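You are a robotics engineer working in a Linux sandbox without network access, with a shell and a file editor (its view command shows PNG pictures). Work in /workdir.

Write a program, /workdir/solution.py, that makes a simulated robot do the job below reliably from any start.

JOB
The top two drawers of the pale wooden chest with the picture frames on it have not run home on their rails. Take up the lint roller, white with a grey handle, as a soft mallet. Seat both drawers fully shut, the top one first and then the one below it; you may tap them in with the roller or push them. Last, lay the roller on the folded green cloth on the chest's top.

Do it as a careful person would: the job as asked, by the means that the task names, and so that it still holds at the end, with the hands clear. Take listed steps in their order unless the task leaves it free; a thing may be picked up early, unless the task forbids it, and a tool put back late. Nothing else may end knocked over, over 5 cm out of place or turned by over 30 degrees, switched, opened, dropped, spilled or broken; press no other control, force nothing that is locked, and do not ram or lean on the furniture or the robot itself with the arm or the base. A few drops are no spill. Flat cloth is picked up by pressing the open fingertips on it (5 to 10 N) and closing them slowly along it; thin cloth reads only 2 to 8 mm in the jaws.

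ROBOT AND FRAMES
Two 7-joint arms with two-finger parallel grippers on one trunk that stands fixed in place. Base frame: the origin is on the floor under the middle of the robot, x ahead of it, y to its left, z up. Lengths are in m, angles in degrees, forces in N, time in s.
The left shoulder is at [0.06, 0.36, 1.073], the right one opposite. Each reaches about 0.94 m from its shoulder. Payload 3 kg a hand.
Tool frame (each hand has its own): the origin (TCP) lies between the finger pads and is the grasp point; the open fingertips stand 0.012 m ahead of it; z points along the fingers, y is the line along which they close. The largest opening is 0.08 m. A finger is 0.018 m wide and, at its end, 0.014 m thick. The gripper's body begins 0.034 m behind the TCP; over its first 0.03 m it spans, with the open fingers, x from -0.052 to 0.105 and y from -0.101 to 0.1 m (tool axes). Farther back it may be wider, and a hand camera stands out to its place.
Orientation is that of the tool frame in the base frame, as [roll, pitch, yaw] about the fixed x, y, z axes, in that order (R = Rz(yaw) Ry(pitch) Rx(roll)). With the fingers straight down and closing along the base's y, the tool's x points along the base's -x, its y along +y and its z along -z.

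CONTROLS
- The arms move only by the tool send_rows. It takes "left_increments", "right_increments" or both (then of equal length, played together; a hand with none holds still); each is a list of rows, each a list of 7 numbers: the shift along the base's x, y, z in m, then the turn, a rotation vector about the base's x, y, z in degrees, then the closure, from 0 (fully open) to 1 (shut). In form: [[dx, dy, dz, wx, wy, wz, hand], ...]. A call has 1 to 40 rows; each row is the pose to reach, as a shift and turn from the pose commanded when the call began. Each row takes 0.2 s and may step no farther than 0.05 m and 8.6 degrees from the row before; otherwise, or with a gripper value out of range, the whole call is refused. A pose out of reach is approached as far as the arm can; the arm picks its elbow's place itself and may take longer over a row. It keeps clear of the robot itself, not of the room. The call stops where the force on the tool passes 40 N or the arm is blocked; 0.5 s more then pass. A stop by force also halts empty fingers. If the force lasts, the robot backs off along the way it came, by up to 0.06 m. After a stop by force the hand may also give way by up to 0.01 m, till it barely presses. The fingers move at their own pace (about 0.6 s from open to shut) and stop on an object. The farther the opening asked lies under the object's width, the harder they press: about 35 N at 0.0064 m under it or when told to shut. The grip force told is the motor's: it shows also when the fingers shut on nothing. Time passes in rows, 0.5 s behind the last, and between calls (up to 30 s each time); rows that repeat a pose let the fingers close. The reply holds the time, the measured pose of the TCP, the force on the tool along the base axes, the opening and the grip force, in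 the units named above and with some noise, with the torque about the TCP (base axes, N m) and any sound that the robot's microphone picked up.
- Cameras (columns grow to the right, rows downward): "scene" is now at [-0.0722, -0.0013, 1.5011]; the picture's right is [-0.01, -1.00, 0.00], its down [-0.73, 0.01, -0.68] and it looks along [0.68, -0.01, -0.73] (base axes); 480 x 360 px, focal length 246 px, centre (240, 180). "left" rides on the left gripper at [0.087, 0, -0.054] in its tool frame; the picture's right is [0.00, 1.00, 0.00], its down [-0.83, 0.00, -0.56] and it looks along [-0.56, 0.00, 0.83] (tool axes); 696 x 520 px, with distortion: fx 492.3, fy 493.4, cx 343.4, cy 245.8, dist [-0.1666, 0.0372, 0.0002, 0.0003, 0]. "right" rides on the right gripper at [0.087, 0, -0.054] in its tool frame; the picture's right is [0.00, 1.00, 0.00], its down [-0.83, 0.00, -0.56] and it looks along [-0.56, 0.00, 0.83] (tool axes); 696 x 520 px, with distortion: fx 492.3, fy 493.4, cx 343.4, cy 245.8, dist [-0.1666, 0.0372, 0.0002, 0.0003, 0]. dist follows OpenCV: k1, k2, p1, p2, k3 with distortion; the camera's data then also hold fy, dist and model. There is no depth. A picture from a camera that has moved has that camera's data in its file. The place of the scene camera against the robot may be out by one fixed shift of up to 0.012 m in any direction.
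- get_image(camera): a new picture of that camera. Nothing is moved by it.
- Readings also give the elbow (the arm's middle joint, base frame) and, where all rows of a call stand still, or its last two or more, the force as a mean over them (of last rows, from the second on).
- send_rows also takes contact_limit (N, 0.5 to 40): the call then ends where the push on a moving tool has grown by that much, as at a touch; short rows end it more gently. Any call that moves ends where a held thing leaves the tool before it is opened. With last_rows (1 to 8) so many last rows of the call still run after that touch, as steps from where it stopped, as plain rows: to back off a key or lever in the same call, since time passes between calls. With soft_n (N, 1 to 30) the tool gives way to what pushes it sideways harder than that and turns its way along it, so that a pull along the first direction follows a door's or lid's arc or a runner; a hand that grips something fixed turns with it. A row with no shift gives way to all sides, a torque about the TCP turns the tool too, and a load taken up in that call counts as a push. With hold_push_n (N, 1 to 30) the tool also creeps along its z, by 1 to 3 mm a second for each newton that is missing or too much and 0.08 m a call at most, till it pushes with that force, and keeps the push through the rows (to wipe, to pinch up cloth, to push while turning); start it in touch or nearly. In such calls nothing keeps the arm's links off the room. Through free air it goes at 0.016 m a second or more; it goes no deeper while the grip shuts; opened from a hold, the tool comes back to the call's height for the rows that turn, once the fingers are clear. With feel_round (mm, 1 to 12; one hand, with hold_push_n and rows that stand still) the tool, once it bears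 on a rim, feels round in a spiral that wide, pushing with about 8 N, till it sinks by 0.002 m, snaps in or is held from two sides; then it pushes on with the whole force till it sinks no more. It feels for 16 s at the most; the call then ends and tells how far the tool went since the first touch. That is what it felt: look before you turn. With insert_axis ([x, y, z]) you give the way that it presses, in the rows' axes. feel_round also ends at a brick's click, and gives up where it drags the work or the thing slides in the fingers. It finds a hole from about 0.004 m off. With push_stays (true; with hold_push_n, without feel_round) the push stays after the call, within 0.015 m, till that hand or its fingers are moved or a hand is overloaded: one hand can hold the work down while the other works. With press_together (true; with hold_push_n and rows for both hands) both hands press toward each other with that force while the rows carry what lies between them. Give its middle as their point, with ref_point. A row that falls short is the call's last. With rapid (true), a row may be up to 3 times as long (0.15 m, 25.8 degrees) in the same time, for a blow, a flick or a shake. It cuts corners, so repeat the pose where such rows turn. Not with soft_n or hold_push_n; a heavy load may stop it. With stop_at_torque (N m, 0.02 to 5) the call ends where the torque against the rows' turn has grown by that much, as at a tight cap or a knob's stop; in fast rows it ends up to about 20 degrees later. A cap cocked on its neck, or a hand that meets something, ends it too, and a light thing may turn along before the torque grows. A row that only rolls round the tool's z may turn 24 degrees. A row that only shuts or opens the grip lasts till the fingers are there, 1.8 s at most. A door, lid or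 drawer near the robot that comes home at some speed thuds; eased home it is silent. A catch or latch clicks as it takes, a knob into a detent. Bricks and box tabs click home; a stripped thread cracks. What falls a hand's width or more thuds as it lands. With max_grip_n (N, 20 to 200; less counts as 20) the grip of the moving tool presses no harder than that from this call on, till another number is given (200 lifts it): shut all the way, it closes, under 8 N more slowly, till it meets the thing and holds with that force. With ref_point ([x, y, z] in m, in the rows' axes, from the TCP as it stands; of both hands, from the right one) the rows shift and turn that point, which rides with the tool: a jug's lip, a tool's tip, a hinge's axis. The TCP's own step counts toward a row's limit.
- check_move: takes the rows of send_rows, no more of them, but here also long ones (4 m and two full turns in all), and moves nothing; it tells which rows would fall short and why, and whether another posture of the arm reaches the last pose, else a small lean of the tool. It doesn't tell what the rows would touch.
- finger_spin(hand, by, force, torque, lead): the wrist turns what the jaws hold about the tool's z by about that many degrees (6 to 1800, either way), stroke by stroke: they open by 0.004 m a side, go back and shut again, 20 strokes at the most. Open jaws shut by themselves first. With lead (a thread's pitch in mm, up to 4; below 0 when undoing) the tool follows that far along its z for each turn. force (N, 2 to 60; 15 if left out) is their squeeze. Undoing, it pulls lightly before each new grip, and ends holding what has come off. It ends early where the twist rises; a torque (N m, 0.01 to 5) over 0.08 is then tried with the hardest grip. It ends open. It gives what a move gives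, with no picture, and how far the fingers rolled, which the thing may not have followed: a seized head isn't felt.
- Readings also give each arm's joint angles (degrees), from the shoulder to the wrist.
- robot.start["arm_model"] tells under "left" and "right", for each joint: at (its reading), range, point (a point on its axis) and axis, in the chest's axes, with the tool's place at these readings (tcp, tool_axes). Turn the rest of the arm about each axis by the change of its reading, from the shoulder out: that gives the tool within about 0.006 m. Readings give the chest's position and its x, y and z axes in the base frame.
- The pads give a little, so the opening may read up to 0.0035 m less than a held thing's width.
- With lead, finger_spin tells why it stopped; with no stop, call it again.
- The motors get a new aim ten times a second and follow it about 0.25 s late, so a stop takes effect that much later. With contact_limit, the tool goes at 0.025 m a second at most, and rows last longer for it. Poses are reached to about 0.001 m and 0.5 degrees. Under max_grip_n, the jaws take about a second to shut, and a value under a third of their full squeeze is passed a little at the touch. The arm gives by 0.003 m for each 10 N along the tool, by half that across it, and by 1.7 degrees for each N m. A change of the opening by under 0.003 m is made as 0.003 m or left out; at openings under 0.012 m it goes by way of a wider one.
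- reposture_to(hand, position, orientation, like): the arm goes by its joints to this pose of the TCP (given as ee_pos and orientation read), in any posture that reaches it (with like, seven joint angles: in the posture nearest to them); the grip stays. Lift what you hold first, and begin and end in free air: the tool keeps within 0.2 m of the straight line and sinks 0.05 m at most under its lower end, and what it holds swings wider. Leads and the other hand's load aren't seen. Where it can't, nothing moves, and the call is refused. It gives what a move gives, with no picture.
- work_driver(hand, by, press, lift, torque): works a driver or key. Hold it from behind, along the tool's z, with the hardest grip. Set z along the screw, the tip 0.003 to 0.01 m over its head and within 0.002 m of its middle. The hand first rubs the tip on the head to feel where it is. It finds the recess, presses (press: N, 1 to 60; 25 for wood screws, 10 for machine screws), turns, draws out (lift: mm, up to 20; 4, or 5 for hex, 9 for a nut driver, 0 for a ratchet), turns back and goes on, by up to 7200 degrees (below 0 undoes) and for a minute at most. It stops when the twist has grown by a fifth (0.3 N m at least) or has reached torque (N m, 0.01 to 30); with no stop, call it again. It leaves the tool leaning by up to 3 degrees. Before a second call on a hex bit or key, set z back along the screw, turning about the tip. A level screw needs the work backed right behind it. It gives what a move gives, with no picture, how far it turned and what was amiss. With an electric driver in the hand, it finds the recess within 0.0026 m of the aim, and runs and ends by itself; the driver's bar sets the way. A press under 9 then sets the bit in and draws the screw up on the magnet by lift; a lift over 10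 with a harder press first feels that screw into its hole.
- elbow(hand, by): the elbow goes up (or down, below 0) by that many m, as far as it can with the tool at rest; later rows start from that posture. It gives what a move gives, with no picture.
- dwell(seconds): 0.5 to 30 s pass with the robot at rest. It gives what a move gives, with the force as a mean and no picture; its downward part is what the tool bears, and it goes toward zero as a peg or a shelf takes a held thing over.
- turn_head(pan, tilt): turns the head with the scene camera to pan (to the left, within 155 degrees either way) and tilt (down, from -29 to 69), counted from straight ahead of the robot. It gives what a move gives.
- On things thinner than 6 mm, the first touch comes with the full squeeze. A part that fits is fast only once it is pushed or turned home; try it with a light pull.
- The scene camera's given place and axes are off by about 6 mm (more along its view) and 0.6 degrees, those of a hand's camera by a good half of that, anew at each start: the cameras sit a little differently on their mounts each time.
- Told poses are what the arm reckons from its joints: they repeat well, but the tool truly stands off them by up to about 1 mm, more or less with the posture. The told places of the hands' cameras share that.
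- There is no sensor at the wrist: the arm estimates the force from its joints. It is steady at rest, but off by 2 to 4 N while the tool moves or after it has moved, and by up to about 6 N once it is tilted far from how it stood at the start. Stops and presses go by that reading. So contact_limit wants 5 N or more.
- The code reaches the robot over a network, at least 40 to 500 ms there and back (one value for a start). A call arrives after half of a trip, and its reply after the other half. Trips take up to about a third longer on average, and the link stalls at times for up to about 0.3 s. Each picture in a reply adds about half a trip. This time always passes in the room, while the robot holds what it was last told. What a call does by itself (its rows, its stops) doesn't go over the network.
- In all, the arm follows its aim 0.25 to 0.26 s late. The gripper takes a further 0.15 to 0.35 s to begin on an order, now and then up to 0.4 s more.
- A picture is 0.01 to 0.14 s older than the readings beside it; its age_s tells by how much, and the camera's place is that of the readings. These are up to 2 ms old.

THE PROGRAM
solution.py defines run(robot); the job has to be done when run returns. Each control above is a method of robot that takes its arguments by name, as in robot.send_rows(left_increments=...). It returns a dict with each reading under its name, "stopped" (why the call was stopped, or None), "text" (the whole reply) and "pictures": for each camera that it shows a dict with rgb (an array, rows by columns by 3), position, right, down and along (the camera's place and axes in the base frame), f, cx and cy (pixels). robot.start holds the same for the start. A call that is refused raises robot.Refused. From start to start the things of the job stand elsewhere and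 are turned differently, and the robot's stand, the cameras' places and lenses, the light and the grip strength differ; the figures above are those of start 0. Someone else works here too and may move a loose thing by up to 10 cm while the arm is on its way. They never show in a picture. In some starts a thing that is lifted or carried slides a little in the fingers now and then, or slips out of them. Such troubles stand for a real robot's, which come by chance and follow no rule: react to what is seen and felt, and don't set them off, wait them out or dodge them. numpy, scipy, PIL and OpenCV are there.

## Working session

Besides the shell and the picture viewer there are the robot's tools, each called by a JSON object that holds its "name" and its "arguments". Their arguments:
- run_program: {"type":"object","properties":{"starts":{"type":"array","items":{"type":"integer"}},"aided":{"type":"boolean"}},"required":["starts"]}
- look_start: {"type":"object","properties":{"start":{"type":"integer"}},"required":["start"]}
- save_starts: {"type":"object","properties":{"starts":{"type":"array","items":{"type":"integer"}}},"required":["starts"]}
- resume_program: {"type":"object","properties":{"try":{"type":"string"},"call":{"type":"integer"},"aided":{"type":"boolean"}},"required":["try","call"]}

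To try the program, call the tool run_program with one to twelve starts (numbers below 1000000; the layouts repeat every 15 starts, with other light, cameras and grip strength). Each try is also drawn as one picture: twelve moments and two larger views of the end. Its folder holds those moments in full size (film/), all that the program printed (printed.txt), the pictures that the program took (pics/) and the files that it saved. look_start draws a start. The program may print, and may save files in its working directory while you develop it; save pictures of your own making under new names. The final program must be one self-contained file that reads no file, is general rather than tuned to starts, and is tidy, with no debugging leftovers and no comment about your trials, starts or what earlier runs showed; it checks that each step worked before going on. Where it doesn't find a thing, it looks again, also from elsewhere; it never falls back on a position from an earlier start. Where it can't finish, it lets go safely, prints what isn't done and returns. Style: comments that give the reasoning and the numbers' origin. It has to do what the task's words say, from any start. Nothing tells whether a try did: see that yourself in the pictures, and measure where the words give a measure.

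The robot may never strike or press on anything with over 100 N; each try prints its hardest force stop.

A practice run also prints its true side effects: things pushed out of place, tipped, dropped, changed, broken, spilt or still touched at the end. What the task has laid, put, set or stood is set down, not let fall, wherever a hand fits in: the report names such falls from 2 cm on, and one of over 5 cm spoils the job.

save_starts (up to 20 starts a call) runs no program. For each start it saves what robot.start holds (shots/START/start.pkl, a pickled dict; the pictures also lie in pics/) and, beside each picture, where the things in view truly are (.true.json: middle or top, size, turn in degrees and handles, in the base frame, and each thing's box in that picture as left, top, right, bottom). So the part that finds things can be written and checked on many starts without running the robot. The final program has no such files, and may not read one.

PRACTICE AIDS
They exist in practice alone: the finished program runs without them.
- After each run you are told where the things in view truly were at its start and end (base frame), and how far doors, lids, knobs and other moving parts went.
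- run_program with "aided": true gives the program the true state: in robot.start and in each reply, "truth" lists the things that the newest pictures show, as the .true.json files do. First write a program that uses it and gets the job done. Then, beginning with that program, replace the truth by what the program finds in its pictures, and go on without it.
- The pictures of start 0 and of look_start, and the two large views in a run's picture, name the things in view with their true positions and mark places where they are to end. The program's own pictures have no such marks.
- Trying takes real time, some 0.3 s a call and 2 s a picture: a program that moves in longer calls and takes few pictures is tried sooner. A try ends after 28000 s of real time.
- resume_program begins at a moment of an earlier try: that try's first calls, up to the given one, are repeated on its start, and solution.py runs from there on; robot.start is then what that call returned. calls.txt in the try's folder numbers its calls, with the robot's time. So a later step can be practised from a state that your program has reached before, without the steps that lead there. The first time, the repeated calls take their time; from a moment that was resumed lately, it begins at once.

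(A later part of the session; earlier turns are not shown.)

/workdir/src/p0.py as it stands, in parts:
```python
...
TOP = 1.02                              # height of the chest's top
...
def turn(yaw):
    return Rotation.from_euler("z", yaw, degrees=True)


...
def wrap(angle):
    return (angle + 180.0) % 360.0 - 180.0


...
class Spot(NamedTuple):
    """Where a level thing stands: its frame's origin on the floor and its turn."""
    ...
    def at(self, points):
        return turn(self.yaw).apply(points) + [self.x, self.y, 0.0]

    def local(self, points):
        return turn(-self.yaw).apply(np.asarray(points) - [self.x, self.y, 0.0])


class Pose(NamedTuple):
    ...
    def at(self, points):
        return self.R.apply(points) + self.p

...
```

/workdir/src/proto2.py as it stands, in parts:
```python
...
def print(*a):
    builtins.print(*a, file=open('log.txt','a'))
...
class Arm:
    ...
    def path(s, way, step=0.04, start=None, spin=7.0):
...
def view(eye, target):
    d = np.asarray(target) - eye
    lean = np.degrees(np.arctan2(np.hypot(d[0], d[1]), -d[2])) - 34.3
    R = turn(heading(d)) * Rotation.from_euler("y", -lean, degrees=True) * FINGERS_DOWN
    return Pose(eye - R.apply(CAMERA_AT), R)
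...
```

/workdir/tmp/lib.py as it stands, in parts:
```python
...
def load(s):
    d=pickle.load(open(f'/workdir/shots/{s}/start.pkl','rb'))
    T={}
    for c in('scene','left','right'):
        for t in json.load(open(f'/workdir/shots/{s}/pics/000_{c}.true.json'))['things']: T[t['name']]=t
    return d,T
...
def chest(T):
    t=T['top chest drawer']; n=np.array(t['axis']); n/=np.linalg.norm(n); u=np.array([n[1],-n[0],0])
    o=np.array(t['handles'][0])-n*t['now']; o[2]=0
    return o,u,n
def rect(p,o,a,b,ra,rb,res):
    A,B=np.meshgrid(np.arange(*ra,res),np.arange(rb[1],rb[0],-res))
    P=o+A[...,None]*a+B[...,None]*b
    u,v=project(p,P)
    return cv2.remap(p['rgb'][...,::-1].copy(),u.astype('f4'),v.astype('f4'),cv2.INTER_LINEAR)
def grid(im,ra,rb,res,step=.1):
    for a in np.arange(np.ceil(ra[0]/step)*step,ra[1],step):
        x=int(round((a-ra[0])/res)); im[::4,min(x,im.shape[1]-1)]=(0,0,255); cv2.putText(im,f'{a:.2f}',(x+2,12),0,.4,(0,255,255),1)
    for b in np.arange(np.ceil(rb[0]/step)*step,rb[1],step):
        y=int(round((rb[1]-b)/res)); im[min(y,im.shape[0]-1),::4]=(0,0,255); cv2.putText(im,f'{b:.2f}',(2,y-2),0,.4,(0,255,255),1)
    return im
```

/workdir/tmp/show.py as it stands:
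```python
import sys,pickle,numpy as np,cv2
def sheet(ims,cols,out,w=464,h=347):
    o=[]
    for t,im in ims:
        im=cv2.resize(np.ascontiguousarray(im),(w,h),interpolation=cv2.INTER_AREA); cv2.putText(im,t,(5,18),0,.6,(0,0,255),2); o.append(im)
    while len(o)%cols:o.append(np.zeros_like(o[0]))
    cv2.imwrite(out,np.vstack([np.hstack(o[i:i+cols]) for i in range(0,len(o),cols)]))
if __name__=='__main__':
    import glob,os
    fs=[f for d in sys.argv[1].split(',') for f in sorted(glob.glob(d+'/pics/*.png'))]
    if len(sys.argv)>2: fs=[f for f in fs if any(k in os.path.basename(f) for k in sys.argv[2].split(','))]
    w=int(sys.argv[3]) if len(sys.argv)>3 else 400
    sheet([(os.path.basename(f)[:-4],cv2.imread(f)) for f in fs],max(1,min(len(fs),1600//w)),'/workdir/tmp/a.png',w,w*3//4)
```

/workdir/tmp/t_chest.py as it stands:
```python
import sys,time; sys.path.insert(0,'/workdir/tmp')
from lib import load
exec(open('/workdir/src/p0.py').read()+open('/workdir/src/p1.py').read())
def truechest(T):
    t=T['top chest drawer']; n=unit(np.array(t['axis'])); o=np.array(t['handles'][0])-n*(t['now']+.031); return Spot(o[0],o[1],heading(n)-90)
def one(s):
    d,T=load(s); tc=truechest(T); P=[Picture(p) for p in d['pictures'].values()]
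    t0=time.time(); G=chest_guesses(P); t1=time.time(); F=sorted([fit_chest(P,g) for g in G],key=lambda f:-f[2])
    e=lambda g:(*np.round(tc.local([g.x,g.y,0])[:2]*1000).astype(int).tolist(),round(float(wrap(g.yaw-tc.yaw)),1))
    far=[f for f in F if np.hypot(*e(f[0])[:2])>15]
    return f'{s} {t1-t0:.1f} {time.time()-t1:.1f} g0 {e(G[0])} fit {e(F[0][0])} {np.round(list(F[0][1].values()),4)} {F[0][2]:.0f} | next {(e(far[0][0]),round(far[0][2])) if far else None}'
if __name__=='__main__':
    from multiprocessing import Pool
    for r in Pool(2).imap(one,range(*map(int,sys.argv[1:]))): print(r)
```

View /workdir/tmp/a.png

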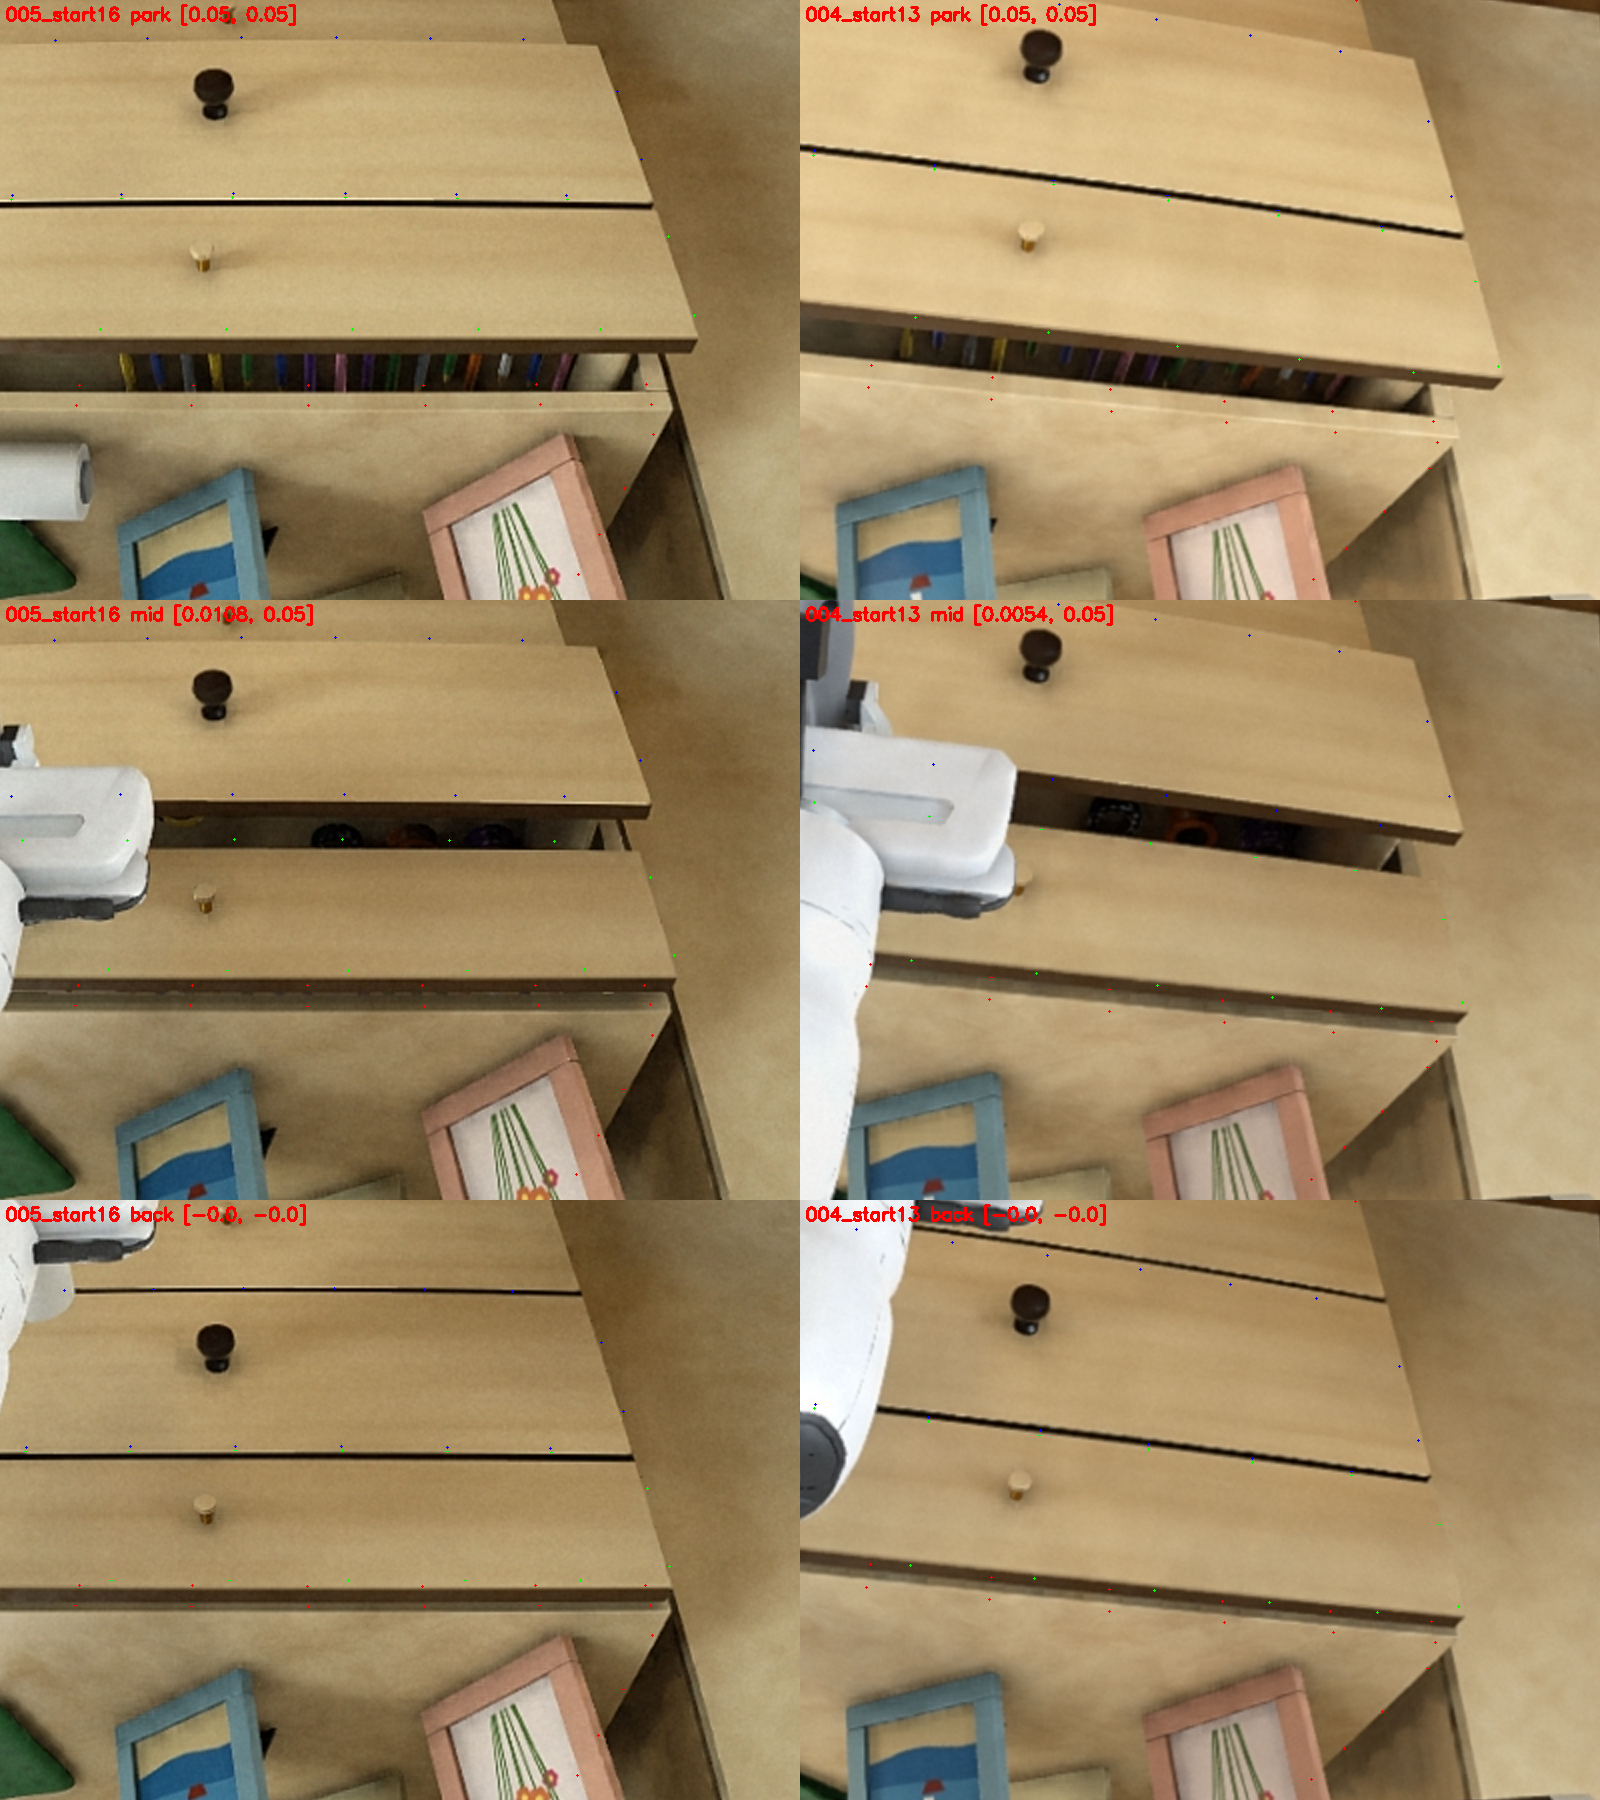

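```bash
cd /workdir && python3 - <<'E'
import sys,pickle,glob; sys.path.insert(0,'/workdir/tmp')
from t_chest import *
from lib import rect,grid
ims=[]
for d in ('005_start16','005_start19','005_start23'):
    P=pickle.load(open(f'runs/{d}/pics.pkl','rb'))
    p=[q for q in P if q[0]=='near'][0]; t=p[3]['lint roller']; ro=Spot(*t['centre'][:2],t['yaw'])
    a=turn(ro.yaw).apply([1,0,0]); b=turn(ro.yaw).apply([0,1,0])
    ims.append(grid(rect(p[2],np.array(t['centre']),a,b,(-.13,.13),(-.04,.04),.0004),(-.13,.13),(-.04,.04),.0004,.02))
top=np.vstack(ims)
for d in sorted(glob.glob('runs/00[45]*')):
    P=pickle.load(open(f'{d}/pics.pkl','rb')); T=P[-1][3]; c=truechest(P[0][3])
    print(d[5:],[(k[-1],np.round(c.local(t['centre'])[:2],2).tolist(),round(wrap(t['yaw']-c.yaw)),t['size']) for k,t in T.items() if k.startswith('photo')])
P=pickle.load(open('runs/005_start24/pics.pkl','rb')); fr=[]
for k,pi in (('photo frameb',1),('photo frameB',2),('photo frameP',0)):
    t=P[-1][3].get(k)
    if t is None: continue
    sp=Spot(*t['centre'][:2],t['yaw']); sgn=-1
    for pi in (0,1):
        o=sp.at([0,sgn*t['size'][1]/2,TOP]); a=turn(sp.yaw).apply([1,0,0]); b=turn(sp.yaw).apply([0,-sgn*np.sin(np.radians(15)),np.cos(np.radians(15))])
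        fr.append(grid(rect(P[pi][2],o,a,b,(-.12,.12),(-.03,.29),.001),(-.12,.12),(-.03,.29),.001,.04))
F=np.vstack([np.hstack(fr[0::2]),np.hstack(fr[1::2])])
H=max(len(top),len(F)); pad=lambda i:np.pad(i,((0,H-len(i)),(0,0),(0,0)))
cv2.imwrite('tmp/a.png',np.hstack([pad(top),pad(F)])); print('written')
E
```

```text
004_start13 [('b', [-0.02, -0.18], -140, [0.135, 0.089, 0.178]), ('B', [0.07, -0.36], -142, [0.19, 0.098, 0.241]), ('P', [0.2, -0.13], -128, [0.135, 0.089, 0.178])]
004_start7 [('b', [-0.0, -0.12], -138, [0.135, 0.089, 0.178]), ('B', [0.1, -0.31], -142, [0.19, 0.098, 0.241]), ('P', [0.23, -0.08], -128, [0.135, 0.089, 0.178])]
005_start16 [('b', [-0.0, -0.14], -138, [0.135, 0.089, 0.178]), ('P', [0.23, -0.1], -128, [0.135, 0.089, 0.178]), ('B', [0.1, -0.33], -142, [0.19, 0.098, 0.241])]
005_start17 [('b', [-0.0, -0.21], -138, [0.135, 0.089, 0.178]), ('B', [0.1, -0.4], -142, [0.19, 0.098, 0.241])]
005_start18 [('b', [-0.0, -0.12], -138, [0.135, 0.089, 0.178]), ('P', [0.23, -0.08], -128, [0.135, 0.089, 0.178]), ('B', [0.1, -0.31], -142, [0.19, 0.098, 0.241])]
005_start19 [('P', [0.23, -0.09], -128, [0.135, 0.089, 0.178]), ('b', [-0.0, -0.13], -138, [0.135, 0.089, 0.178]), ('B', [0.1, -0.32], -142, [0.19, 0.098, 0.241])]
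005_start20 [('b', [-0.0, -0.12], -138, [0.135, 0.089, 0.178]), ('P', [0.23, -0.08], -128, [0.135, 0.089, 0.178]), ('B', [0.1, -0.31], -142, [0.19, 0.098, 0.241])]
005_start21 [('b', [0.0, -0.21], -138, [0.135, 0.089, 0.178]), ('B', [0.1, -0.4], -142, [0.19, 0.098, 0.241]), ('P', [0.23, -0.17], -128, [0.135, 0.089, 0.178])]
005_start23 [('b', [-0.0, -0.22], -138, [0.135, 0.089, 0.178]), ('B', [0.1, -0.41], -142, [0.19, 0.098, 0.241])]
005_start24 [('b', [-0.03, -0.17], -140, [0.135, 0.089, 0.178]), ('P', [0.19, -0.13], -128, [0.135, 0.089, 0.178]), ('B', [0.07, -0.36], -142, [0.19, 0.098, 0.241])]
005_start25 [('b', [-0.0, -0.13], -138, [0.135, 0.089, 0.178]), ('P', [0.23, -0.09], -128, [0.135, 0.089, 0.178]), ('B', [0.1, -0.32], -142, [0.19, 0.098, 0.241])]
005_start26 [('b', [-0.0, -0.22], -138, [0.135, 0.089, 0.178]), ('B', [0.1, -0.41], -142, [0.19, 0.098, 0.241]), ('P', [0.23, -0.18], -128, [0.135, 0.089, 0.178])]
005_start27 [('b', [-0.0, -0.23], -138, [0.135, 0.089, 0.178]), ('B', [0.1, -0.42], -142, [0.19, 0.098, 0.241])]
005_start29 [('b', [-0.0, -0.22], -138, [0.135, 0.089, 0.178]), ('B', [0.1, -0.41], -142, [0.19, 0.098, 0.241])]
written
```

View /workdir/tmp/a.png

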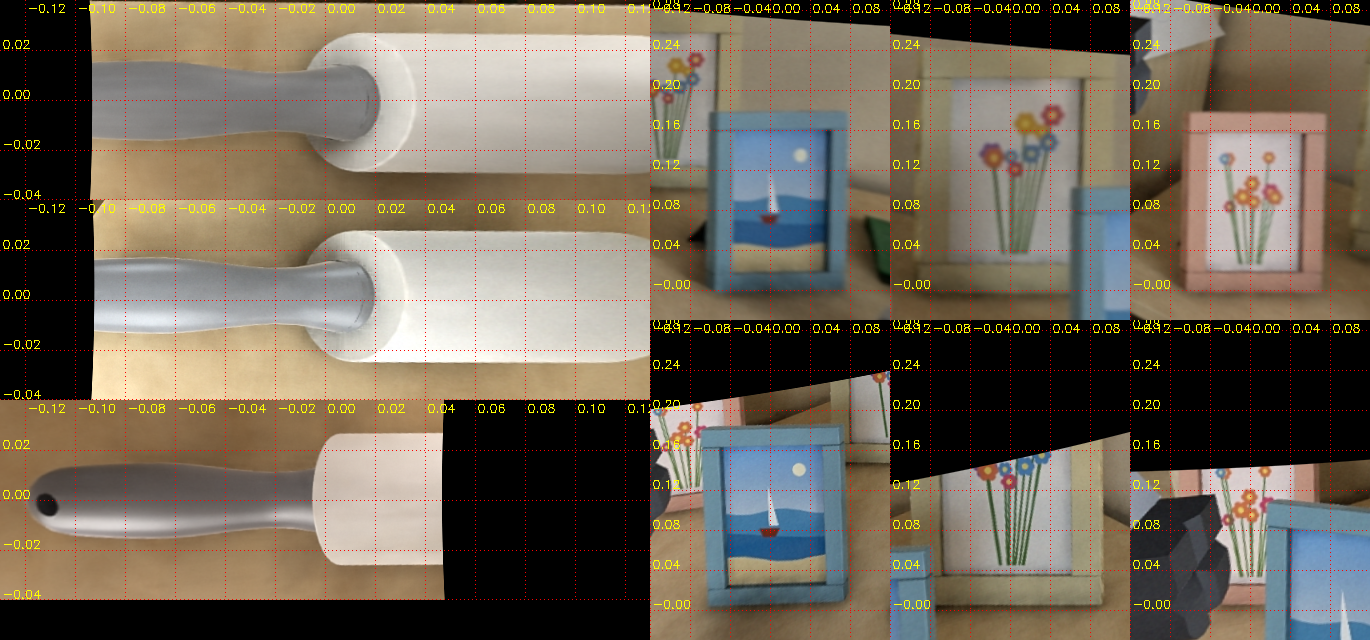

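```bash
cd /workdir && cp src/p0.py src/p0_old.py && cp src/p1.py src/p1_old.py && cat > src/p0.py <<'E'
"""Shut the chest's top two drawers with the lint roller, then lay it on the green cloth.

The arm nearer to the cloth takes the roller by the waist of its handle and pushes each
drawer home with the end of the roller's head. The other arm only holds its camera where
it sees the drawer fronts. Everything is found anew in the pictures by fitting models of
the things; only their sizes and colours are known beforehand.

Units are m, degrees and N. The chest's frame has its origin on the floor under the middle
of the top's front edge, x along that edge, y out of the front and z up. The roller's frame
has its origin in the roller's middle and x toward its head.
"""
from functools import cache, cached_property
from itertools import product
from typing import NamedTuple

import cv2
import numpy as np
from scipy.ndimage import gaussian_filter, map_coordinates
from scipy.optimize import minimize
from scipy.spatial.transform import Rotation

UP = np.array([0.0, 0.0, 1.0])

# Sizes of the things, measured in hand camera pictures projected onto their faces.
TOP, BOARD = 1.02, 0.0165               # height of the chest's top, thickness of its boards
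HALF_WIDTH, DEPTH = 0.30, 0.49          # of the top; the wall stands right behind it
FACE = 0.017                            # a shut drawer's face stands this far before the top
DRAWERS = {"top": (0.900, 1.012), "second": (0.707, 0.893)}   # a front's lower and upper edge
LOWER_GAPS = (0.506, 0.307)             # heights of the gaps between the other drawers
CLOTH_SIDE, CLOTH_TOP = 0.155, TOP + 0.021
FRAME_LEAN = 15.0                       # the picture frames lean back by this much
# Each frame's width, height along its front, depth with its prop, and width of its border.
FRAMES = {"blue": (0.135, 0.178, 0.089, 0.019), "pink": (0.135, 0.178, 0.089, 0.019),
          "beige": (0.19, 0.243, 0.098, 0.028)}
HALF_LENGTH, HEAD_RADIUS = 0.1085, 0.0255   # the roller
WAIST = -0.023                          # the handle's thinnest place: a grip there stays put
# The roller's radius along its x: the handle from its tip on, then the head.
PROFILE = [(-HALF_LENGTH, 0.002), (-0.105, 0.008), (-0.1, 0.0115), (-0.09, 0.014),
           (-0.075, 0.015), (-0.06, 0.0147), (-0.04, 0.012), (WAIST, 0.0112), (-0.01, 0.0125),
           (0.0, 0.0143), (0.009, 0.015),
           *((x, HEAD_RADIUS) for x in np.linspace(0.009, HALF_LENGTH, 8))]


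# --------------------------------------------------------------------------- geometry

def turn(yaw):
    return Rotation.from_euler("z", yaw, degrees=True)


def tilt(roll, pitch):
    """A roll about x, then x raised by pitch."""
    return Rotation.from_euler("xy", [roll, -pitch], degrees=True)


def heading(v):
    return np.degrees(np.arctan2(v[1], v[0]))


def wrap(angle):
    return (angle + 180.0) % 360.0 - 180.0


def unit(v):
    return v / np.linalg.norm(v)


def ramp(value, zero, one):
    return np.clip((value - zero) / (one - zero), 0.0, 1.0)


def block(x, y, z, step):
    """Points that fill a box, at most step apart; each axis is a range or a single value."""
    axes = [np.linspace(np.min(a), np.max(a), int(np.ceil(np.ptp(a) / step)) + 1) for a in (x, y, z)]
    return np.stack(np.meshgrid(*axes), axis=-1).reshape(-1, 3)


class Pose(NamedTuple):
    p: np.ndarray
    R: Rotation

    def at(self, points):
        return self.R.apply(points) + self.p

    def moved(self, shift):
        return Pose(self.p + shift, self.R)

    def times(self, other):
        return Pose(self.at(other.p), self.R * other.R)

    def inverse(self):
        return Pose(-self.R.inv().apply(self.p), self.R.inv())


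class Spot(NamedTuple):
    """Where a level thing stands: its frame's origin on the floor and its turn."""
    x: float
    y: float
    yaw: float

    def pose(self, height=0.0):
        return Pose(np.array([self.x, self.y, height]), turn(self.yaw))

    def at(self, points):
        return self.pose().at(points)

    def local(self, points):
        return turn(-self.yaw).apply(np.asarray(points) - [self.x, self.y, 0.0])


def climb(score, start, steps):
    """The local best of score near start, and its value; steps are the first strides."""
    start, steps = np.array(start, float), np.array(steps, float)
    simplex = np.vstack([np.zeros(len(start)), np.eye(len(start))])
    best = minimize(lambda k: -score(start + k * steps), simplex[0], method="Nelder-Mead",
                    options={"initial_simplex": simplex, "xatol": 0.03, "fatol": np.inf})
    return start + best.x * steps, -best.fun


E
cat > src/p1.py <<'E'
# --------------------------------------------------------------------------- pictures

class Picture:
    """A camera's picture, with maps of it that can be read at points in the room."""

    def __init__(self, data, wood=0.5):
        self.data, self.wood = data, wood
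        self.eye = np.array(data["position"], float)
        self.axes = np.array([data["right"], data["down"], data["along"]], float)
        # In logarithms, shade and colour cast become offsets; the 10 damps noise in the dark.
        self.log = np.log(cv2.GaussianBlur(np.float32(data["rgb"]), (0, 0), 0.8) + 10.0)
        self.light = self.log.mean(axis=2)
        self.warmth = self.log[..., 0] - self.log[..., 2]

    def project(self, points):
        """Columns and rows of the points; NaN for those behind the camera."""
        d = self.data
        x, y, z = np.moveaxis((points - self.eye) @ self.axes.T, -1, 0)
        z = np.where(z > 0.005, z, np.nan)
        x, y = x / z, y / z
        r2 = np.minimum(x * x + y * y, 3.0)     # far outside, the lens model would fold back
        k1, k2, _, _, k3 = d.get("dist", np.zeros(5))   # the tangential part is under 0.5 px
        bend = 1.0 + r2 * (k1 + r2 * (k2 + r2 * k3))
        return d["f"] * bend * x + d["cx"], d.get("fy", d["f"]) * bend * y + d["cy"]

    def read(self, image, points, unseen=0.0):
        """Values of a map of this picture at the points."""
        col, row = self.project(points)
        return map_coordinates(image, np.nan_to_num([row, col], nan=-1.0), order=1, cval=unseen)

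    def measure_wood(self, chest):
        """Takes the warmth of the chest's top as the reference for this camera's colour cast."""
        top = block((-HALF_WIDTH, HALF_WIDTH), (-DEPTH, 0.0), TOP, 0.01)
        warmth = self.read(self.warmth, chest.at(top), np.nan)
        if np.isfinite(warmth).sum() > 300:     # a tenth of the top is in view
            self.wood = np.nanpercentile(warmth, 75)    # all that lies on the wood is colder

    @cached_property
    def tints(self):
        """For each colour, a map of how surely (0 to 1) a pixel shows it.

        Warmth is red over blue. Against the wood's, it is 0.45 lower on white and grey and
        1.0 lower on the blue frame. Green lies 0.35 or more over both other channels on the
        cloth, and under 0.2 over them on foliage and teal.
        """
        red, green, blue = np.moveaxis(self.log, -1, 0)
        cold = self.wood - self.warmth
        tints = {"green": ramp(green - np.maximum(red, blue), 0.12, 0.3), "blue": ramp(cold, 0.65, 0.85),
                 "pink": ramp(red + blue - 2.0 * green, 0.0, 0.12) * (1.0 - ramp(cold, 0.4, 0.55))}
        tints["wood"] = (1.0 - ramp(cold, 0.15, 0.35)) * (1.0 - tints["green"])
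        tints["grey"] = ramp(cold, 0.15, 0.35) * (1.0 - tints["green"]) * (1.0 - tints["blue"])
        return tints

    @cached_property
    def lines(self):
        return line_maps(self.light, 0.03)


def line_maps(light, faint):
    """Maps of three kinds of lines, as complex numbers: a normal's angle and a strength up to 1.

    "step" points to the brighter side. "edge" (a step either way) and "gap" (a thin dark
    line) hold twice the angle, so that both of their sides agree. Grain and clutter point
    everywhere and average out. A slope of `faint` a pixel is where noise ends.
    """
    def slope(image):
        return np.nan_to_num(np.gradient(image, axis=1) + 1j * np.gradient(image, axis=0))

    def capped(field):
        return field / np.sqrt(np.abs(field) ** 2 + faint ** 2)

    first = slope(light)
    maps = {"step": capped(first), "edge": capped(first) ** 2, "gap": capped(slope(first))}
    return {kind: np.complex64(gaussian_filter(field, 0.8)) for kind, field in maps.items()}


def agreement(kind, field, direction):
    """How well a line map fits lines in this direction (a step is brighter a quarter turn on)."""
    normal = 1j * np.exp(1j * np.angle(direction))
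    return (field * np.complex64(normal if kind == "step" else normal ** 2).conj()).real


# --------------------------------------------------------------------------- the chest

def outline(**kinds):
    """A model: for each kind of line, points 0.025 m apart on its lines and their directions."""
    model = {}
    for kind, lines in kinds.items():
        points, directions = [], []
        for a, b in np.array(lines, float):
            count = round(np.linalg.norm(b - a) / 0.025)
            points += [a + (b - a) * (i + 0.5) / count for i in range(count)]
            directions += [unit(b - a)] * count
        model[kind] = np.array(points), np.array(directions)
    return model


def across(y, z):
    return (-HALF_WIDTH, y, z), (HALF_WIDTH, y, z)


def sides(start, end):
    return [((x, *start), (x, *end)) for x in (-HALF_WIDTH, HALF_WIDTH)]


# The light top ends at the dark inside of the drawer. The upper edge of a drawer's front is
# dark as well, and ends at its light face.
CARCASS = outline(
    step=[across(0.0, TOP)[::-1], across(0.0, TOP - BOARD)[::-1]],
    gap=[across(FACE, z) for z in LOWER_GAPS],
    edge=[across(-DEPTH, TOP), *sides((0.0, TOP), (-DEPTH, TOP)), *sides((FACE, 0.1), (FACE, 0.6))])
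FRONTS = {name: outline(step=[across(FACE, high)], edge=sides((FACE, low), (FACE, high)))
          for name, (low, high) in DRAWERS.items()}
TRAVEL = np.arange(-0.006, 0.1, 0.001)  # how far out a drawer is looked for


def line_match(pictures, spot, model, out=0.0):
    """The summed strength of the pictures' lines that lie along the model's."""
    total = 0.0
    for kind, (points, directions) in model.items():
        points = points + [0.0, out, 0.0]
        ends = spot.at(points), spot.at(points + 0.002 * directions)
        for picture in pictures:
            cols, rows = picture.project(np.array(ends))
            # Rows grow downward, which mirrors the picture against the plan: hence the minus.
            direction = -np.nan_to_num(cols[1] - cols[0] + 1j * (rows[1] - rows[0]))
            total += agreement(kind, picture.read(picture.lines[kind], ends[0]), direction).sum()
    return total


def drawer_out(pictures, chest, name):
    return max(TRAVEL, key=lambda out: line_match(pictures, chest, FRONTS[name], out))


def chest_guesses(pictures, cloth):
    """The best few places for a chest that has the cloth on its top, out of all turns.

    Each level line of the model is compared with the pictures as projected onto its own
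    height, so moving the chest only shifts these maps against each other.
    """
    cell, half = 0.008, 80              # 80 cells reach from the origin to any corner
    span = cell * np.arange(-2 * half, 2 * half)
    xs, ys = np.meshgrid(cloth.x + span, cloth.y + span)
    origins = np.stack([xs, ys, 0 * xs], axis=-1)[half:-half, half:-half]
    # A cell is about a 70th of the distance; finer detail than that would only alias.
    soft = [cv2.GaussianBlur(p.light, (0, 0), p.data["f"] / 250) for p in pictures]

    @cache
    def maps(z):
        plane = np.stack([xs, ys, 0 * xs + z], axis=-1)
        views = [line_maps(p.read(light, plane, np.nan), 0.06) for p, light in zip(pictures, soft)]
        return {kind: sum(view[kind] for view in views) for kind in views[0]}

    def match(model, yaw):
        total = 0.0
        for kind, parts in model.items():
            for point, (dx, dy, dz) in zip(*(turn(yaw).apply(part) for part in parts)):
                if abs(dz) < 0.5:
                    col, row = half + np.rint(point[:2] / cell).astype(int)
                    window = maps(round(point[2], 3))[kind][row:row + 2 * half, col:col + 2 * half]
                    total = total + agreement(kind, window, dx + 1j * dy)
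        return total

    peaks = []
    for yaw in np.arange(0.0, 360.0, 2.0):
        shifts = np.rint(np.outer(TRAVEL[::8], turn(yaw).apply([0, -1, 0])[1::-1]) / cell).astype(int)
        fronts = sum(match(front, yaw) for front in FRONTS.values())
        total = match(CARCASS, yaw) + np.max([np.roll(fronts, s, axis=(0, 1)) for s in shifts], axis=0)
        x, y, _ = np.moveaxis((cloth.pose().p - origins) @ turn(yaw).as_matrix(), -1, 0)
        total[(np.abs(x) > HALF_WIDTH - 0.04) | (np.abs(y + DEPTH / 2) > DEPTH / 2 - 0.04)] = -np.inf
        best = np.unravel_index(total.argmax(), total.shape)
        peaks.append((total[best], Spot(*origins[best][:2], yaw)))
    return [spot for _, spot in sorted(peaks, reverse=True)[:6]]


def fit_chest(pictures, guess):
    """The chest's place near the guess, and how well its lines match there."""
    def score(k):
        spot = Spot(*k[:3])
        return line_match(pictures, spot, CARCASS) + sum(
            line_match(pictures, spot, front, out) for front, out in zip(FRONTS.values(), k[3:]))

    # The lines are thin and have parallel neighbours, so first try a grid of shifts.
    shifts = np.arange(-0.018, 0.019, 0.003)
    spot = max((Spot(*guess.at([x, y, 0.0])[:2], guess.yaw) for x in shifts[::2] for y in shifts),
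               key=lambda spot: line_match(pictures, spot, CARCASS))
    outs = [drawer_out(pictures, spot, name) for name in FRONTS]
    best, match = climb(score, [*spot, *outs], [0.004, 0.004, 1.0, 0.003, 0.003])
    return Spot(*best[:3]), match


# --------------------------------------------------------------------------- the loose things

def rim(width, height, band):
    """Points in the level band that surrounds a rectangle, or lines its inside if band < 0."""
    half = np.array([width, height]) / 2
    inner, outer = half + min(band, 0.0), half + max(band, 0.0)
    points = block((-outer[0], outer[0]), (-outer[1], outer[1]), 0.0, abs(band) / 1.5)
    return 0.98 * points[(np.abs(points[:, :2]) > inner).any(axis=1)]


def frame_marks(name):
    width, height, _, border = FRAMES[name]
    upright = Pose(TOP * UP, tilt(90.0 - FRAME_LEAN, 0.0))
    inside, edge, outside = (upright.at(points + [0.0, height / 2, 0.0]) for points in (
        rim(width - 2 * border, height - 2 * border, -border), rim(width, height, -border),
        rim(width, height, border)))
    if name == "beige":                 # its border is like the wood, but its picture is white
        return [("grey", 1.0, inside), ("grey", -1.0, edge)]
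    return [(name, 1.0, edge), (name, -1.0, outside)]


def roller_marks(height):
    head, handle = (0.02, 0.1), (-0.095, -0.015)
    beside = [block(xs, side * y, height, 0.02) for xs, y in ((head, 0.042), (handle, 0.027))
              for side in (-1, 1)]
    return [("grey", 0.5, block(head, (-0.016, 0.016), height, 0.02)),
            ("grey", 0.5, block(handle, 0.0, height, 0.02)),
            ("grey", -1.0, np.vstack([*beside, [(-0.125, 0.0, height), (0.135, 0.0, height)]]))]


# Marks say which tint is wanted (weight > 0) or unwanted at which points of a thing's frame.
# A perfect match in one picture scores 1; what is hidden or out of view scores 0.
CLOTH_FACE = rim(CLOTH_SIDE, CLOTH_SIDE, -0.05) + CLOTH_TOP * UP
CLOTH_MARKS = [("green", 1.0, CLOTH_FACE), ("wood", -0.5, CLOTH_FACE),
               ("green", -1.0, rim(CLOTH_SIDE + 0.03, CLOTH_SIDE + 0.03, 0.04) + CLOTH_TOP * UP)]


def tint_match(pictures, marks, origins, yaw):
    """The marks' score at each of the origins, summed over the pictures."""
    return sum(weight * p.read(p.tints[tint], origins[:, None] + turn(yaw).apply(points)).mean(axis=1)
               for tint, weight, points in marks for p in pictures)


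def scan(pictures, marks, origins, yaws):
    """The spot where the marks fit best, and its score."""
    scores = np.array([tint_match(pictures, marks, origins, yaw) for yaw in yaws])
    i, j = np.unravel_index(scores.argmax(), scores.shape)
    best, score = climb(lambda k: tint_match(pictures, marks, np.array([[*k[:2], 0.0]]), k[2])[0],
                        [*origins[j, :2], yaws[i]], [0.008, 0.008, 6.0])
    return Spot(*best), score


def on_top(chest, step):
    return chest.at(block((-HALF_WIDTH, HALF_WIDTH), (-DEPTH, 0.0), 0.0, step))


def find_cloth(pictures, origins):
    cloth, score = scan(pictures, CLOTH_MARKS, origins, range(0, 90, 30))
    return cloth, score


def find_frames(pictures, chest):
    """The spots (the middle of the lower front edge) of the frames, which face into the room."""
    found = {name: scan(pictures, frame_marks(name), on_top(chest, 0.015), chest.yaw + np.arange(90, 271, 20))
             for name in FRAMES}
    return found


def silhouette(picture, roller, girth=1.0):
    """The mask of the pixels that the roller covers at this pose."""
    xs, radii = np.array(PROFILE).T[:, :, None]
    ring = girth * radii * np.exp(2j * np.pi * np.arange(24) / 24)
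    points = np.stack(np.broadcast_arrays(xs, ring.real, ring.imag), axis=-1)
    rings = np.stack(picture.project(points @ roller.R.as_matrix().T + roller.p), axis=-1)
    mask = np.zeros(picture.light.shape, np.uint8)
    for pair in np.concatenate([rings[:-1], rings[1:]], axis=1):
        if np.abs(pair).max() < 4000:   # else it lies beside or behind the camera
            cv2.fillConvexPoly(mask, cv2.convexHull(np.int32(pair * 16)), 1, shift=4)
    return mask


def fit_silhouette(picture, shape, starts, steps, blur):
    """Fits shape(parameters), a roller's pose and girth, to the grey in the picture.

    The map is grey less its own blur, so only the contrast at the outline counts, and grey
    things behind the roller cannot draw it larger. Gives the parameters and the share of the
    outline that shows that contrast.
    """
    def sharp(image):
        return image - cv2.GaussianBlur(image, (0, 0), blur)

    def score(k):
        mask = silhouette(picture, *shape(k))
        return cv2.mean(contrast, mask)[0] * cv2.countNonZero(mask)

    contrast = sharp(picture.tints["grey"])
    best, match = climb(score, max(starts, key=score), steps)
    mask = np.float32(silhouette(picture, *shape(best)))
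    return best, match / max((mask * sharp(mask)).sum(), 1.0)


def fit_roller(picture, guess, height):
    best, share = fit_silhouette(picture, lambda k: (Spot(*k).pose(height),), [guess],
                                 [0.004, 0.004, 2.0], blur=8.0)
    return Spot(*best), share


def find_roller(picture, chest):
    height = TOP + HEAD_RADIUS
    guess, score = scan([picture], roller_marks(height), on_top(chest, 0.01), range(0, 360, 10))
    return *fit_roller(picture, guess, height), score


E
cat > tmp/common.py <<'E'
import sys,time,pickle,glob; sys.path.insert(0,'/workdir/tmp')
from lib import load
exec(open('/workdir/src/p0.py').read()+open('/workdir/src/p1.py').read())
np.set_printoptions(linewidth=200,suppress=True,precision=3)
def truechest(T):
    t=T['top chest drawer']; n=unit(np.array(t['axis'])); o=np.array(t['handles'][0])-n*(t['now']+.031); return Spot(o[0],o[1],heading(n)-90)
def spot(t): return Spot(*t['centre'][:2],t['yaw'])
def err(g,t,mod=360): return (*np.round(t.local([g.x,g.y,0])[:2]*1000).astype(int).tolist(),round(float((g.yaw-t.yaw+mod/2)%mod-mod/2),1))
def pmap(f,xs):
    from multiprocessing import Pool
    for r in Pool(2).imap(f,xs):
        if r: print(r,flush=True)
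E
cat > tmp/t_chest.py <<'E'
from common import *
def one(s):
    d,T=load(s); tc=truechest(T); P=[Picture(p) for p in d['pictures'].values()]
    t0=time.time(); cl,sc=find_cloth(P,block((.1,1.3),(-1.1,1.1),0,.025)); t1=time.time()
    G=chest_guesses(P,cl); t2=time.time(); F=sorted([fit_chest(P,g) for g in G],key=lambda f:-f[1])
    far=[f for f in F if np.hypot(*err(f[0],tc)[:2])>15]
    return f'{s} {t1-t0:.1f} {t2-t1:.1f} {time.time()-t2:.1f} cloth {err(cl,spot(T["folded cleaning cloth"]),90)} {sc:.2f} g0 {err(G[0],tc)} fit {err(F[0][0],tc)} {F[0][1]:.0f} | next {(err(far[0][0],tc),round(far[0][1])) if far else None}'
if __name__=='__main__': pmap(one,range(*map(int,sys.argv[1:])))
E
cd tmp && OMP_NUM_THREADS=1 python3 t_chest.py 0 38
```

```text
0 0.3 1.8 3.1 cloth (23, -7, -12.2) 1.17 g0 (4, 0, -1.0) fit (9, -4, -0.3) 201 | next ((-7, -489, 179.7), 126)
1 0.4 1.8 3.1 cloth (-5, 11, 1.9) 1.19 g0 (2, 0, -1.0) fit (-1, 4, 0.1) 238 | next ((-14, 10, 2.1), 154)
2 0.3 1.8 3.0 cloth (-1, 22, 1.0) 1.10 g0 (14, 5, -1.0) fit (15, -3, -0.2) 232 | next ((15, -3, -0.2), 232)
3 0.3 1.8 3.0 cloth (-19, -9, -2.2) 1.14 g0 (8, 5, -1.0) fit (2, 13, -0.0) 183 | next ((-52, 13, 0.1), 145)
4 0.3 1.8 3.0 cloth (7, 3, 3.8) 1.03 g0 (-49, -1, -1.0) fit (-25, 7, 0.3) 188 | next ((-25, 7, 0.3), 188)
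5 0.3 1.8 3.1 cloth (0, -14, -7.0) 0.99 g0 (3, 17, -1.0) fit (-10, 17, 0.2) 156 | next ((-10, 17, 0.2), 156)
6 0.3 1.8 2.7 cloth (11, -17, 0.1) 1.15 g0 (6, 3, -1.0) fit (11, 0, 0.1) 233 | next ((-313, -405, 111.1), 136)
7 0.3 1.8 2.7 cloth (-5, 19, 11.8) 1.06 g0 (16, -4, -1.0) fit (4, -3, -0.1) 194 | next ((-330, -383, 111.4), 153)
8 0.3 1.8 2.8 cloth (-1, 28, 2.6) 0.95 g0 (-8, 5, 1.0) fit (-2, 1, 0.3) 207 | next ((-34, 1, 0.4), 175)
9 0.3 1.8 2.8 cloth (-1, -6, -11.0) 1.02 g0 (1, -1, -1.0) fit (-4, -18, -0.3) 215 | next ((-4, -18, -0.3), 215)
10 0.3 1.8 2.9 cloth (-14, -5, -2.3) 1.35 g0 (-1, 2, -1.0) fit (-68, 5, 0.3) 191 | next ((-68, 5, 0.3), 191)
11 0.3 1.8 3.2 cloth (-14, -6, 7.6) 1.35 g0 (-8, -1, -1.0) fit (-13, 16, 0.2) 212 | next ((-13, 16, 0.2), 212)
12 0.3 1.8 2.8 cloth (6, 21, -2.5) 0.98 g0 (-356, -269, 103.0) fit (9, 16, -0.4) 193 | next ((9, 16, -0.4), 193)
13 0.3 1.8 3.1 cloth (10, 22, 17.3) 0.46 g0 (4, 1, 0.0) fit (-7, 1, -0.3) 231 | next ((-71, 2, -0.2), 174)
14 0.3 1.7 3.6 cloth (12, -10, -1.3) 1.16 g0 (5, -8, -1.0) fit (7, -10, -0.4) 195 | next ((-390, -236, 110.1), 136)
15 0.3 1.8 3.1 cloth (19, -1, -9.4) 1.05 g0 (-2, -2, -1.0) fit (6, 1, -0.1) 235 | next ((-40, 2, -0.1), 162)
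16 0.3 1.8 2.7 cloth (-10, -8, -2.7) 1.35 g0 (-7, 0, 1.0) fit (-7, 0, -0.0) 214 | next ((-324, -446, 110.5), 159)
17 0.3 1.8 2.8 cloth (-15, 56, -1.0) 0.88 g0 (6, 4, -1.0) fit (-2, 4, 0.0) 303 | next ((-75, 4, 0.1), 205)
18 0.3 1.8 3.0 cloth (-6, -5, -1.3) 1.29 g0 (-57, 1, -1.0) fit (-7, 0, -0.1) 200 | next ((-39, 0, -0.2), 174)
19 0.3 1.8 3.1 cloth (19, -11, 6.7) 0.95 g0 (4, -1, -1.0) fit (10, -9, -0.2) 237 | next ((-74, 5, 0.2), 190)
20 0.3 1.9 3.1 cloth (7, -9, -3.1) 1.28 g0 (-4, 1, -1.0) fit (-8, 9, 0.1) 183 | next ((-27, 10, 0.2), 158)
21 0.4 1.9 3.5 cloth (24, -6, 5.2) 1.03 g0 (3, -5, -1.0) fit (-6, 2, 0.1) 213 | next ((-314, -434, 113.5), 157)
22 0.3 1.9 3.1 cloth (-7, -2, 1.9) 1.33 g0 (-2, -3, -1.0) fit (-7, 3, 0.2) 217 | next ((-330, -398, 113.6), 171)
23 0.3 1.9 3.0 cloth (7, -5, -4.9) 1.03 g0 (-1, 0, -1.0) fit (7, 0, 0.2) 255 | next ((-364, -263, 107.8), 145)
24 0.3 2.0 3.5 cloth (4, -15, 25.8) 0.96 g0 (1, 2, -1.0) fit (-1, -1, -0.2) 204 | next ((4, -467, -179.4), 129)
25 0.3 1.9 3.1 cloth (-35, -9, -6.9) 1.34 g0 (-5, 5, -1.0) fit (-2, 1, -0.0) 290 | next ((-333, -326, 102.7), 117)
26 0.3 1.9 3.4 cloth (-21, 1, 16.7) 1.07 g0 (-6, 0, 1.0) fit (1, 3, 0.1) 253 | next ((-54, 2, 0.1), 170)
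27 0.3 1.9 3.1 cloth (-9, 53, -2.4) 0.91 g0 (0, 25, -1.0) fit (1, 22, 0.1) 166 | next ((1, 22, 0.1), 166)
28 0.3 1.8 3.4 cloth (-11, 36, -2.8) 0.76 g0 (-5, -3, 0.0) fit (11, -6, -0.1) 205 | next ((-45, 3, 0.0), 152)
29 0.3 1.8 2.9 cloth (-5, -19, -5.9) 1.28 g0 (5, 3, -1.0) fit (1, -1, 0.2) 201 | next ((-367, -258, 107.1), 125)
30 0.3 1.8 3.0 cloth (12, 0, -6.6) 1.08 g0 (3, 5, -1.0) fit (-7, 20, -0.1) 215 | next ((-7, 20, -0.1), 215)
31 0.3 1.8 3.1 cloth (-30, -31, -3.0) 1.11 g0 (-17, -3, -1.0) fit (-13, -4, 0.1) 205 | next ((-50, -4, 0.3), 162)
32 0.3 1.8 3.0 cloth (-21, 25, 0.9) 1.22 g0 (5, 1, -1.0) fit (9, -3, 0.0) 258 | next ((-64, 9, -5.0), 81)
33 0.3 1.8 2.9 cloth (-18, 15, -2.6) 1.31 g0 (-59, 2, -1.0) fit (-11, 2, 0.3) 202 | next ((-63, 2, 0.3), 182)
34 0.3 1.7 2.5 cloth (28, -18, 5.5) 0.97 g0 (-52, 3, -1.0) fit (-391, -293, 111.0) 130 | next ((-391, -293, 111.0), 130)
35 0.3 1.7 2.9 cloth (8, -28, -3.9) 1.02 g0 (-343, -308, 105.0) fit (-243, -548, 112.4) 104 | next ((-243, -548, 112.4), 104)
36 0.3 1.7 2.5 cloth (19, -12, -0.5) 1.22 g0 (31, 0, -1.0) fit (7, -3, 0.1) 232 | next ((-18, -14, -2.7), 131)
37 0.3 1.7 2.9 cloth (-36, -7, -16.4) 1.41 g0 (-11, 3, -1.0) fit (-17, 1, 0.2) 212 | next ((-17, 1, 0.2), 212)
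```

```bash
cd /workdir/tmp && cat > ov2.py <<'E'
from common import *
from show import sheet
ims=[]
for s,(du,dn,dy) in ((34,(-.391,-.293,111)),(35,(-.243,-.548,112.4)),(10,(-.068,.005,.3))):
    d,T=load(s); tc=truechest(T); g=Spot(*tc.at([du,dn,0])[:2],tc.yaw+dy); t=T['folded cleaning cloth']
    for c,p in d['pictures'].items():
        pic=Picture(p); im=p['rgb'][...,::-1].copy()
        for sp,col in ((g,(0,0,255)),(tc,(0,255,0))):
            for m,out in ((CARCASS,0),(FRONTS['top'],.05),(FRONTS['second'],.05)):
                for k,(pts,_) in m.items():
                    for a,b in zip(*pic.project(sp.at(pts+[0,out,0]))):
                        if a==a and abs(a)+abs(b)<3000: cv2.circle(im,(int(a),int(b)),1,col,-1)
        print(s,c,'false',round(line_match([pic],g,CARCASS)),[round(line_match([pic],g,f,drawer_out([pic],g,n))) for n,f in FRONTS.items()],'true',round(line_match([pic],tc,CARCASS)),[round(line_match([pic],tc,f,.05)) for f in FRONTS.values()],'cloth',tint_match([pic],CLOTH_MARKS,np.array([[*t['centre'][:2],0]]),t['yaw']),t['size'])
        ims.append((f'{s} {c}',im))
sheet(ims,3,'a.png',530,397)
E
python3 ov2.py
```

```text
34 scene false 68 [15, 22] true 13 [-6, -4] cloth [0.357] [0.161, 0.168, 0.02]
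34 right false 20 [3, 8] true 29 [2, -4] cloth [0.413] [0.161, 0.168, 0.02]
34 left false -1 [0, 0] true -9 [0, -12] cloth [0.] [0.161, 0.168, 0.02]
35 scene false 48 [15, 18] true 22 [-2, 5] cloth [0.168] [0.161, 0.168, 0.02]
35 right false 13 [6, 11] true 4 [0, 2] cloth [0.472] [0.161, 0.168, 0.02]
35 left false -2 [0, 0] true -6 [21, 13] cloth [0.025] [0.161, 0.168, 0.02]
10 scene false 30 [19, 12] true 69 [21, 19] cloth [0.442] [0.161, 0.168, 0.02]
10 right false 45 [14, 21] true -9 [-1, 13] cloth [0.565] [0.161, 0.168, 0.02]
10 left false 41 [18, 19] true -21 [11, -17] cloth [0.] [0.161, 0.168, 0.02]
```

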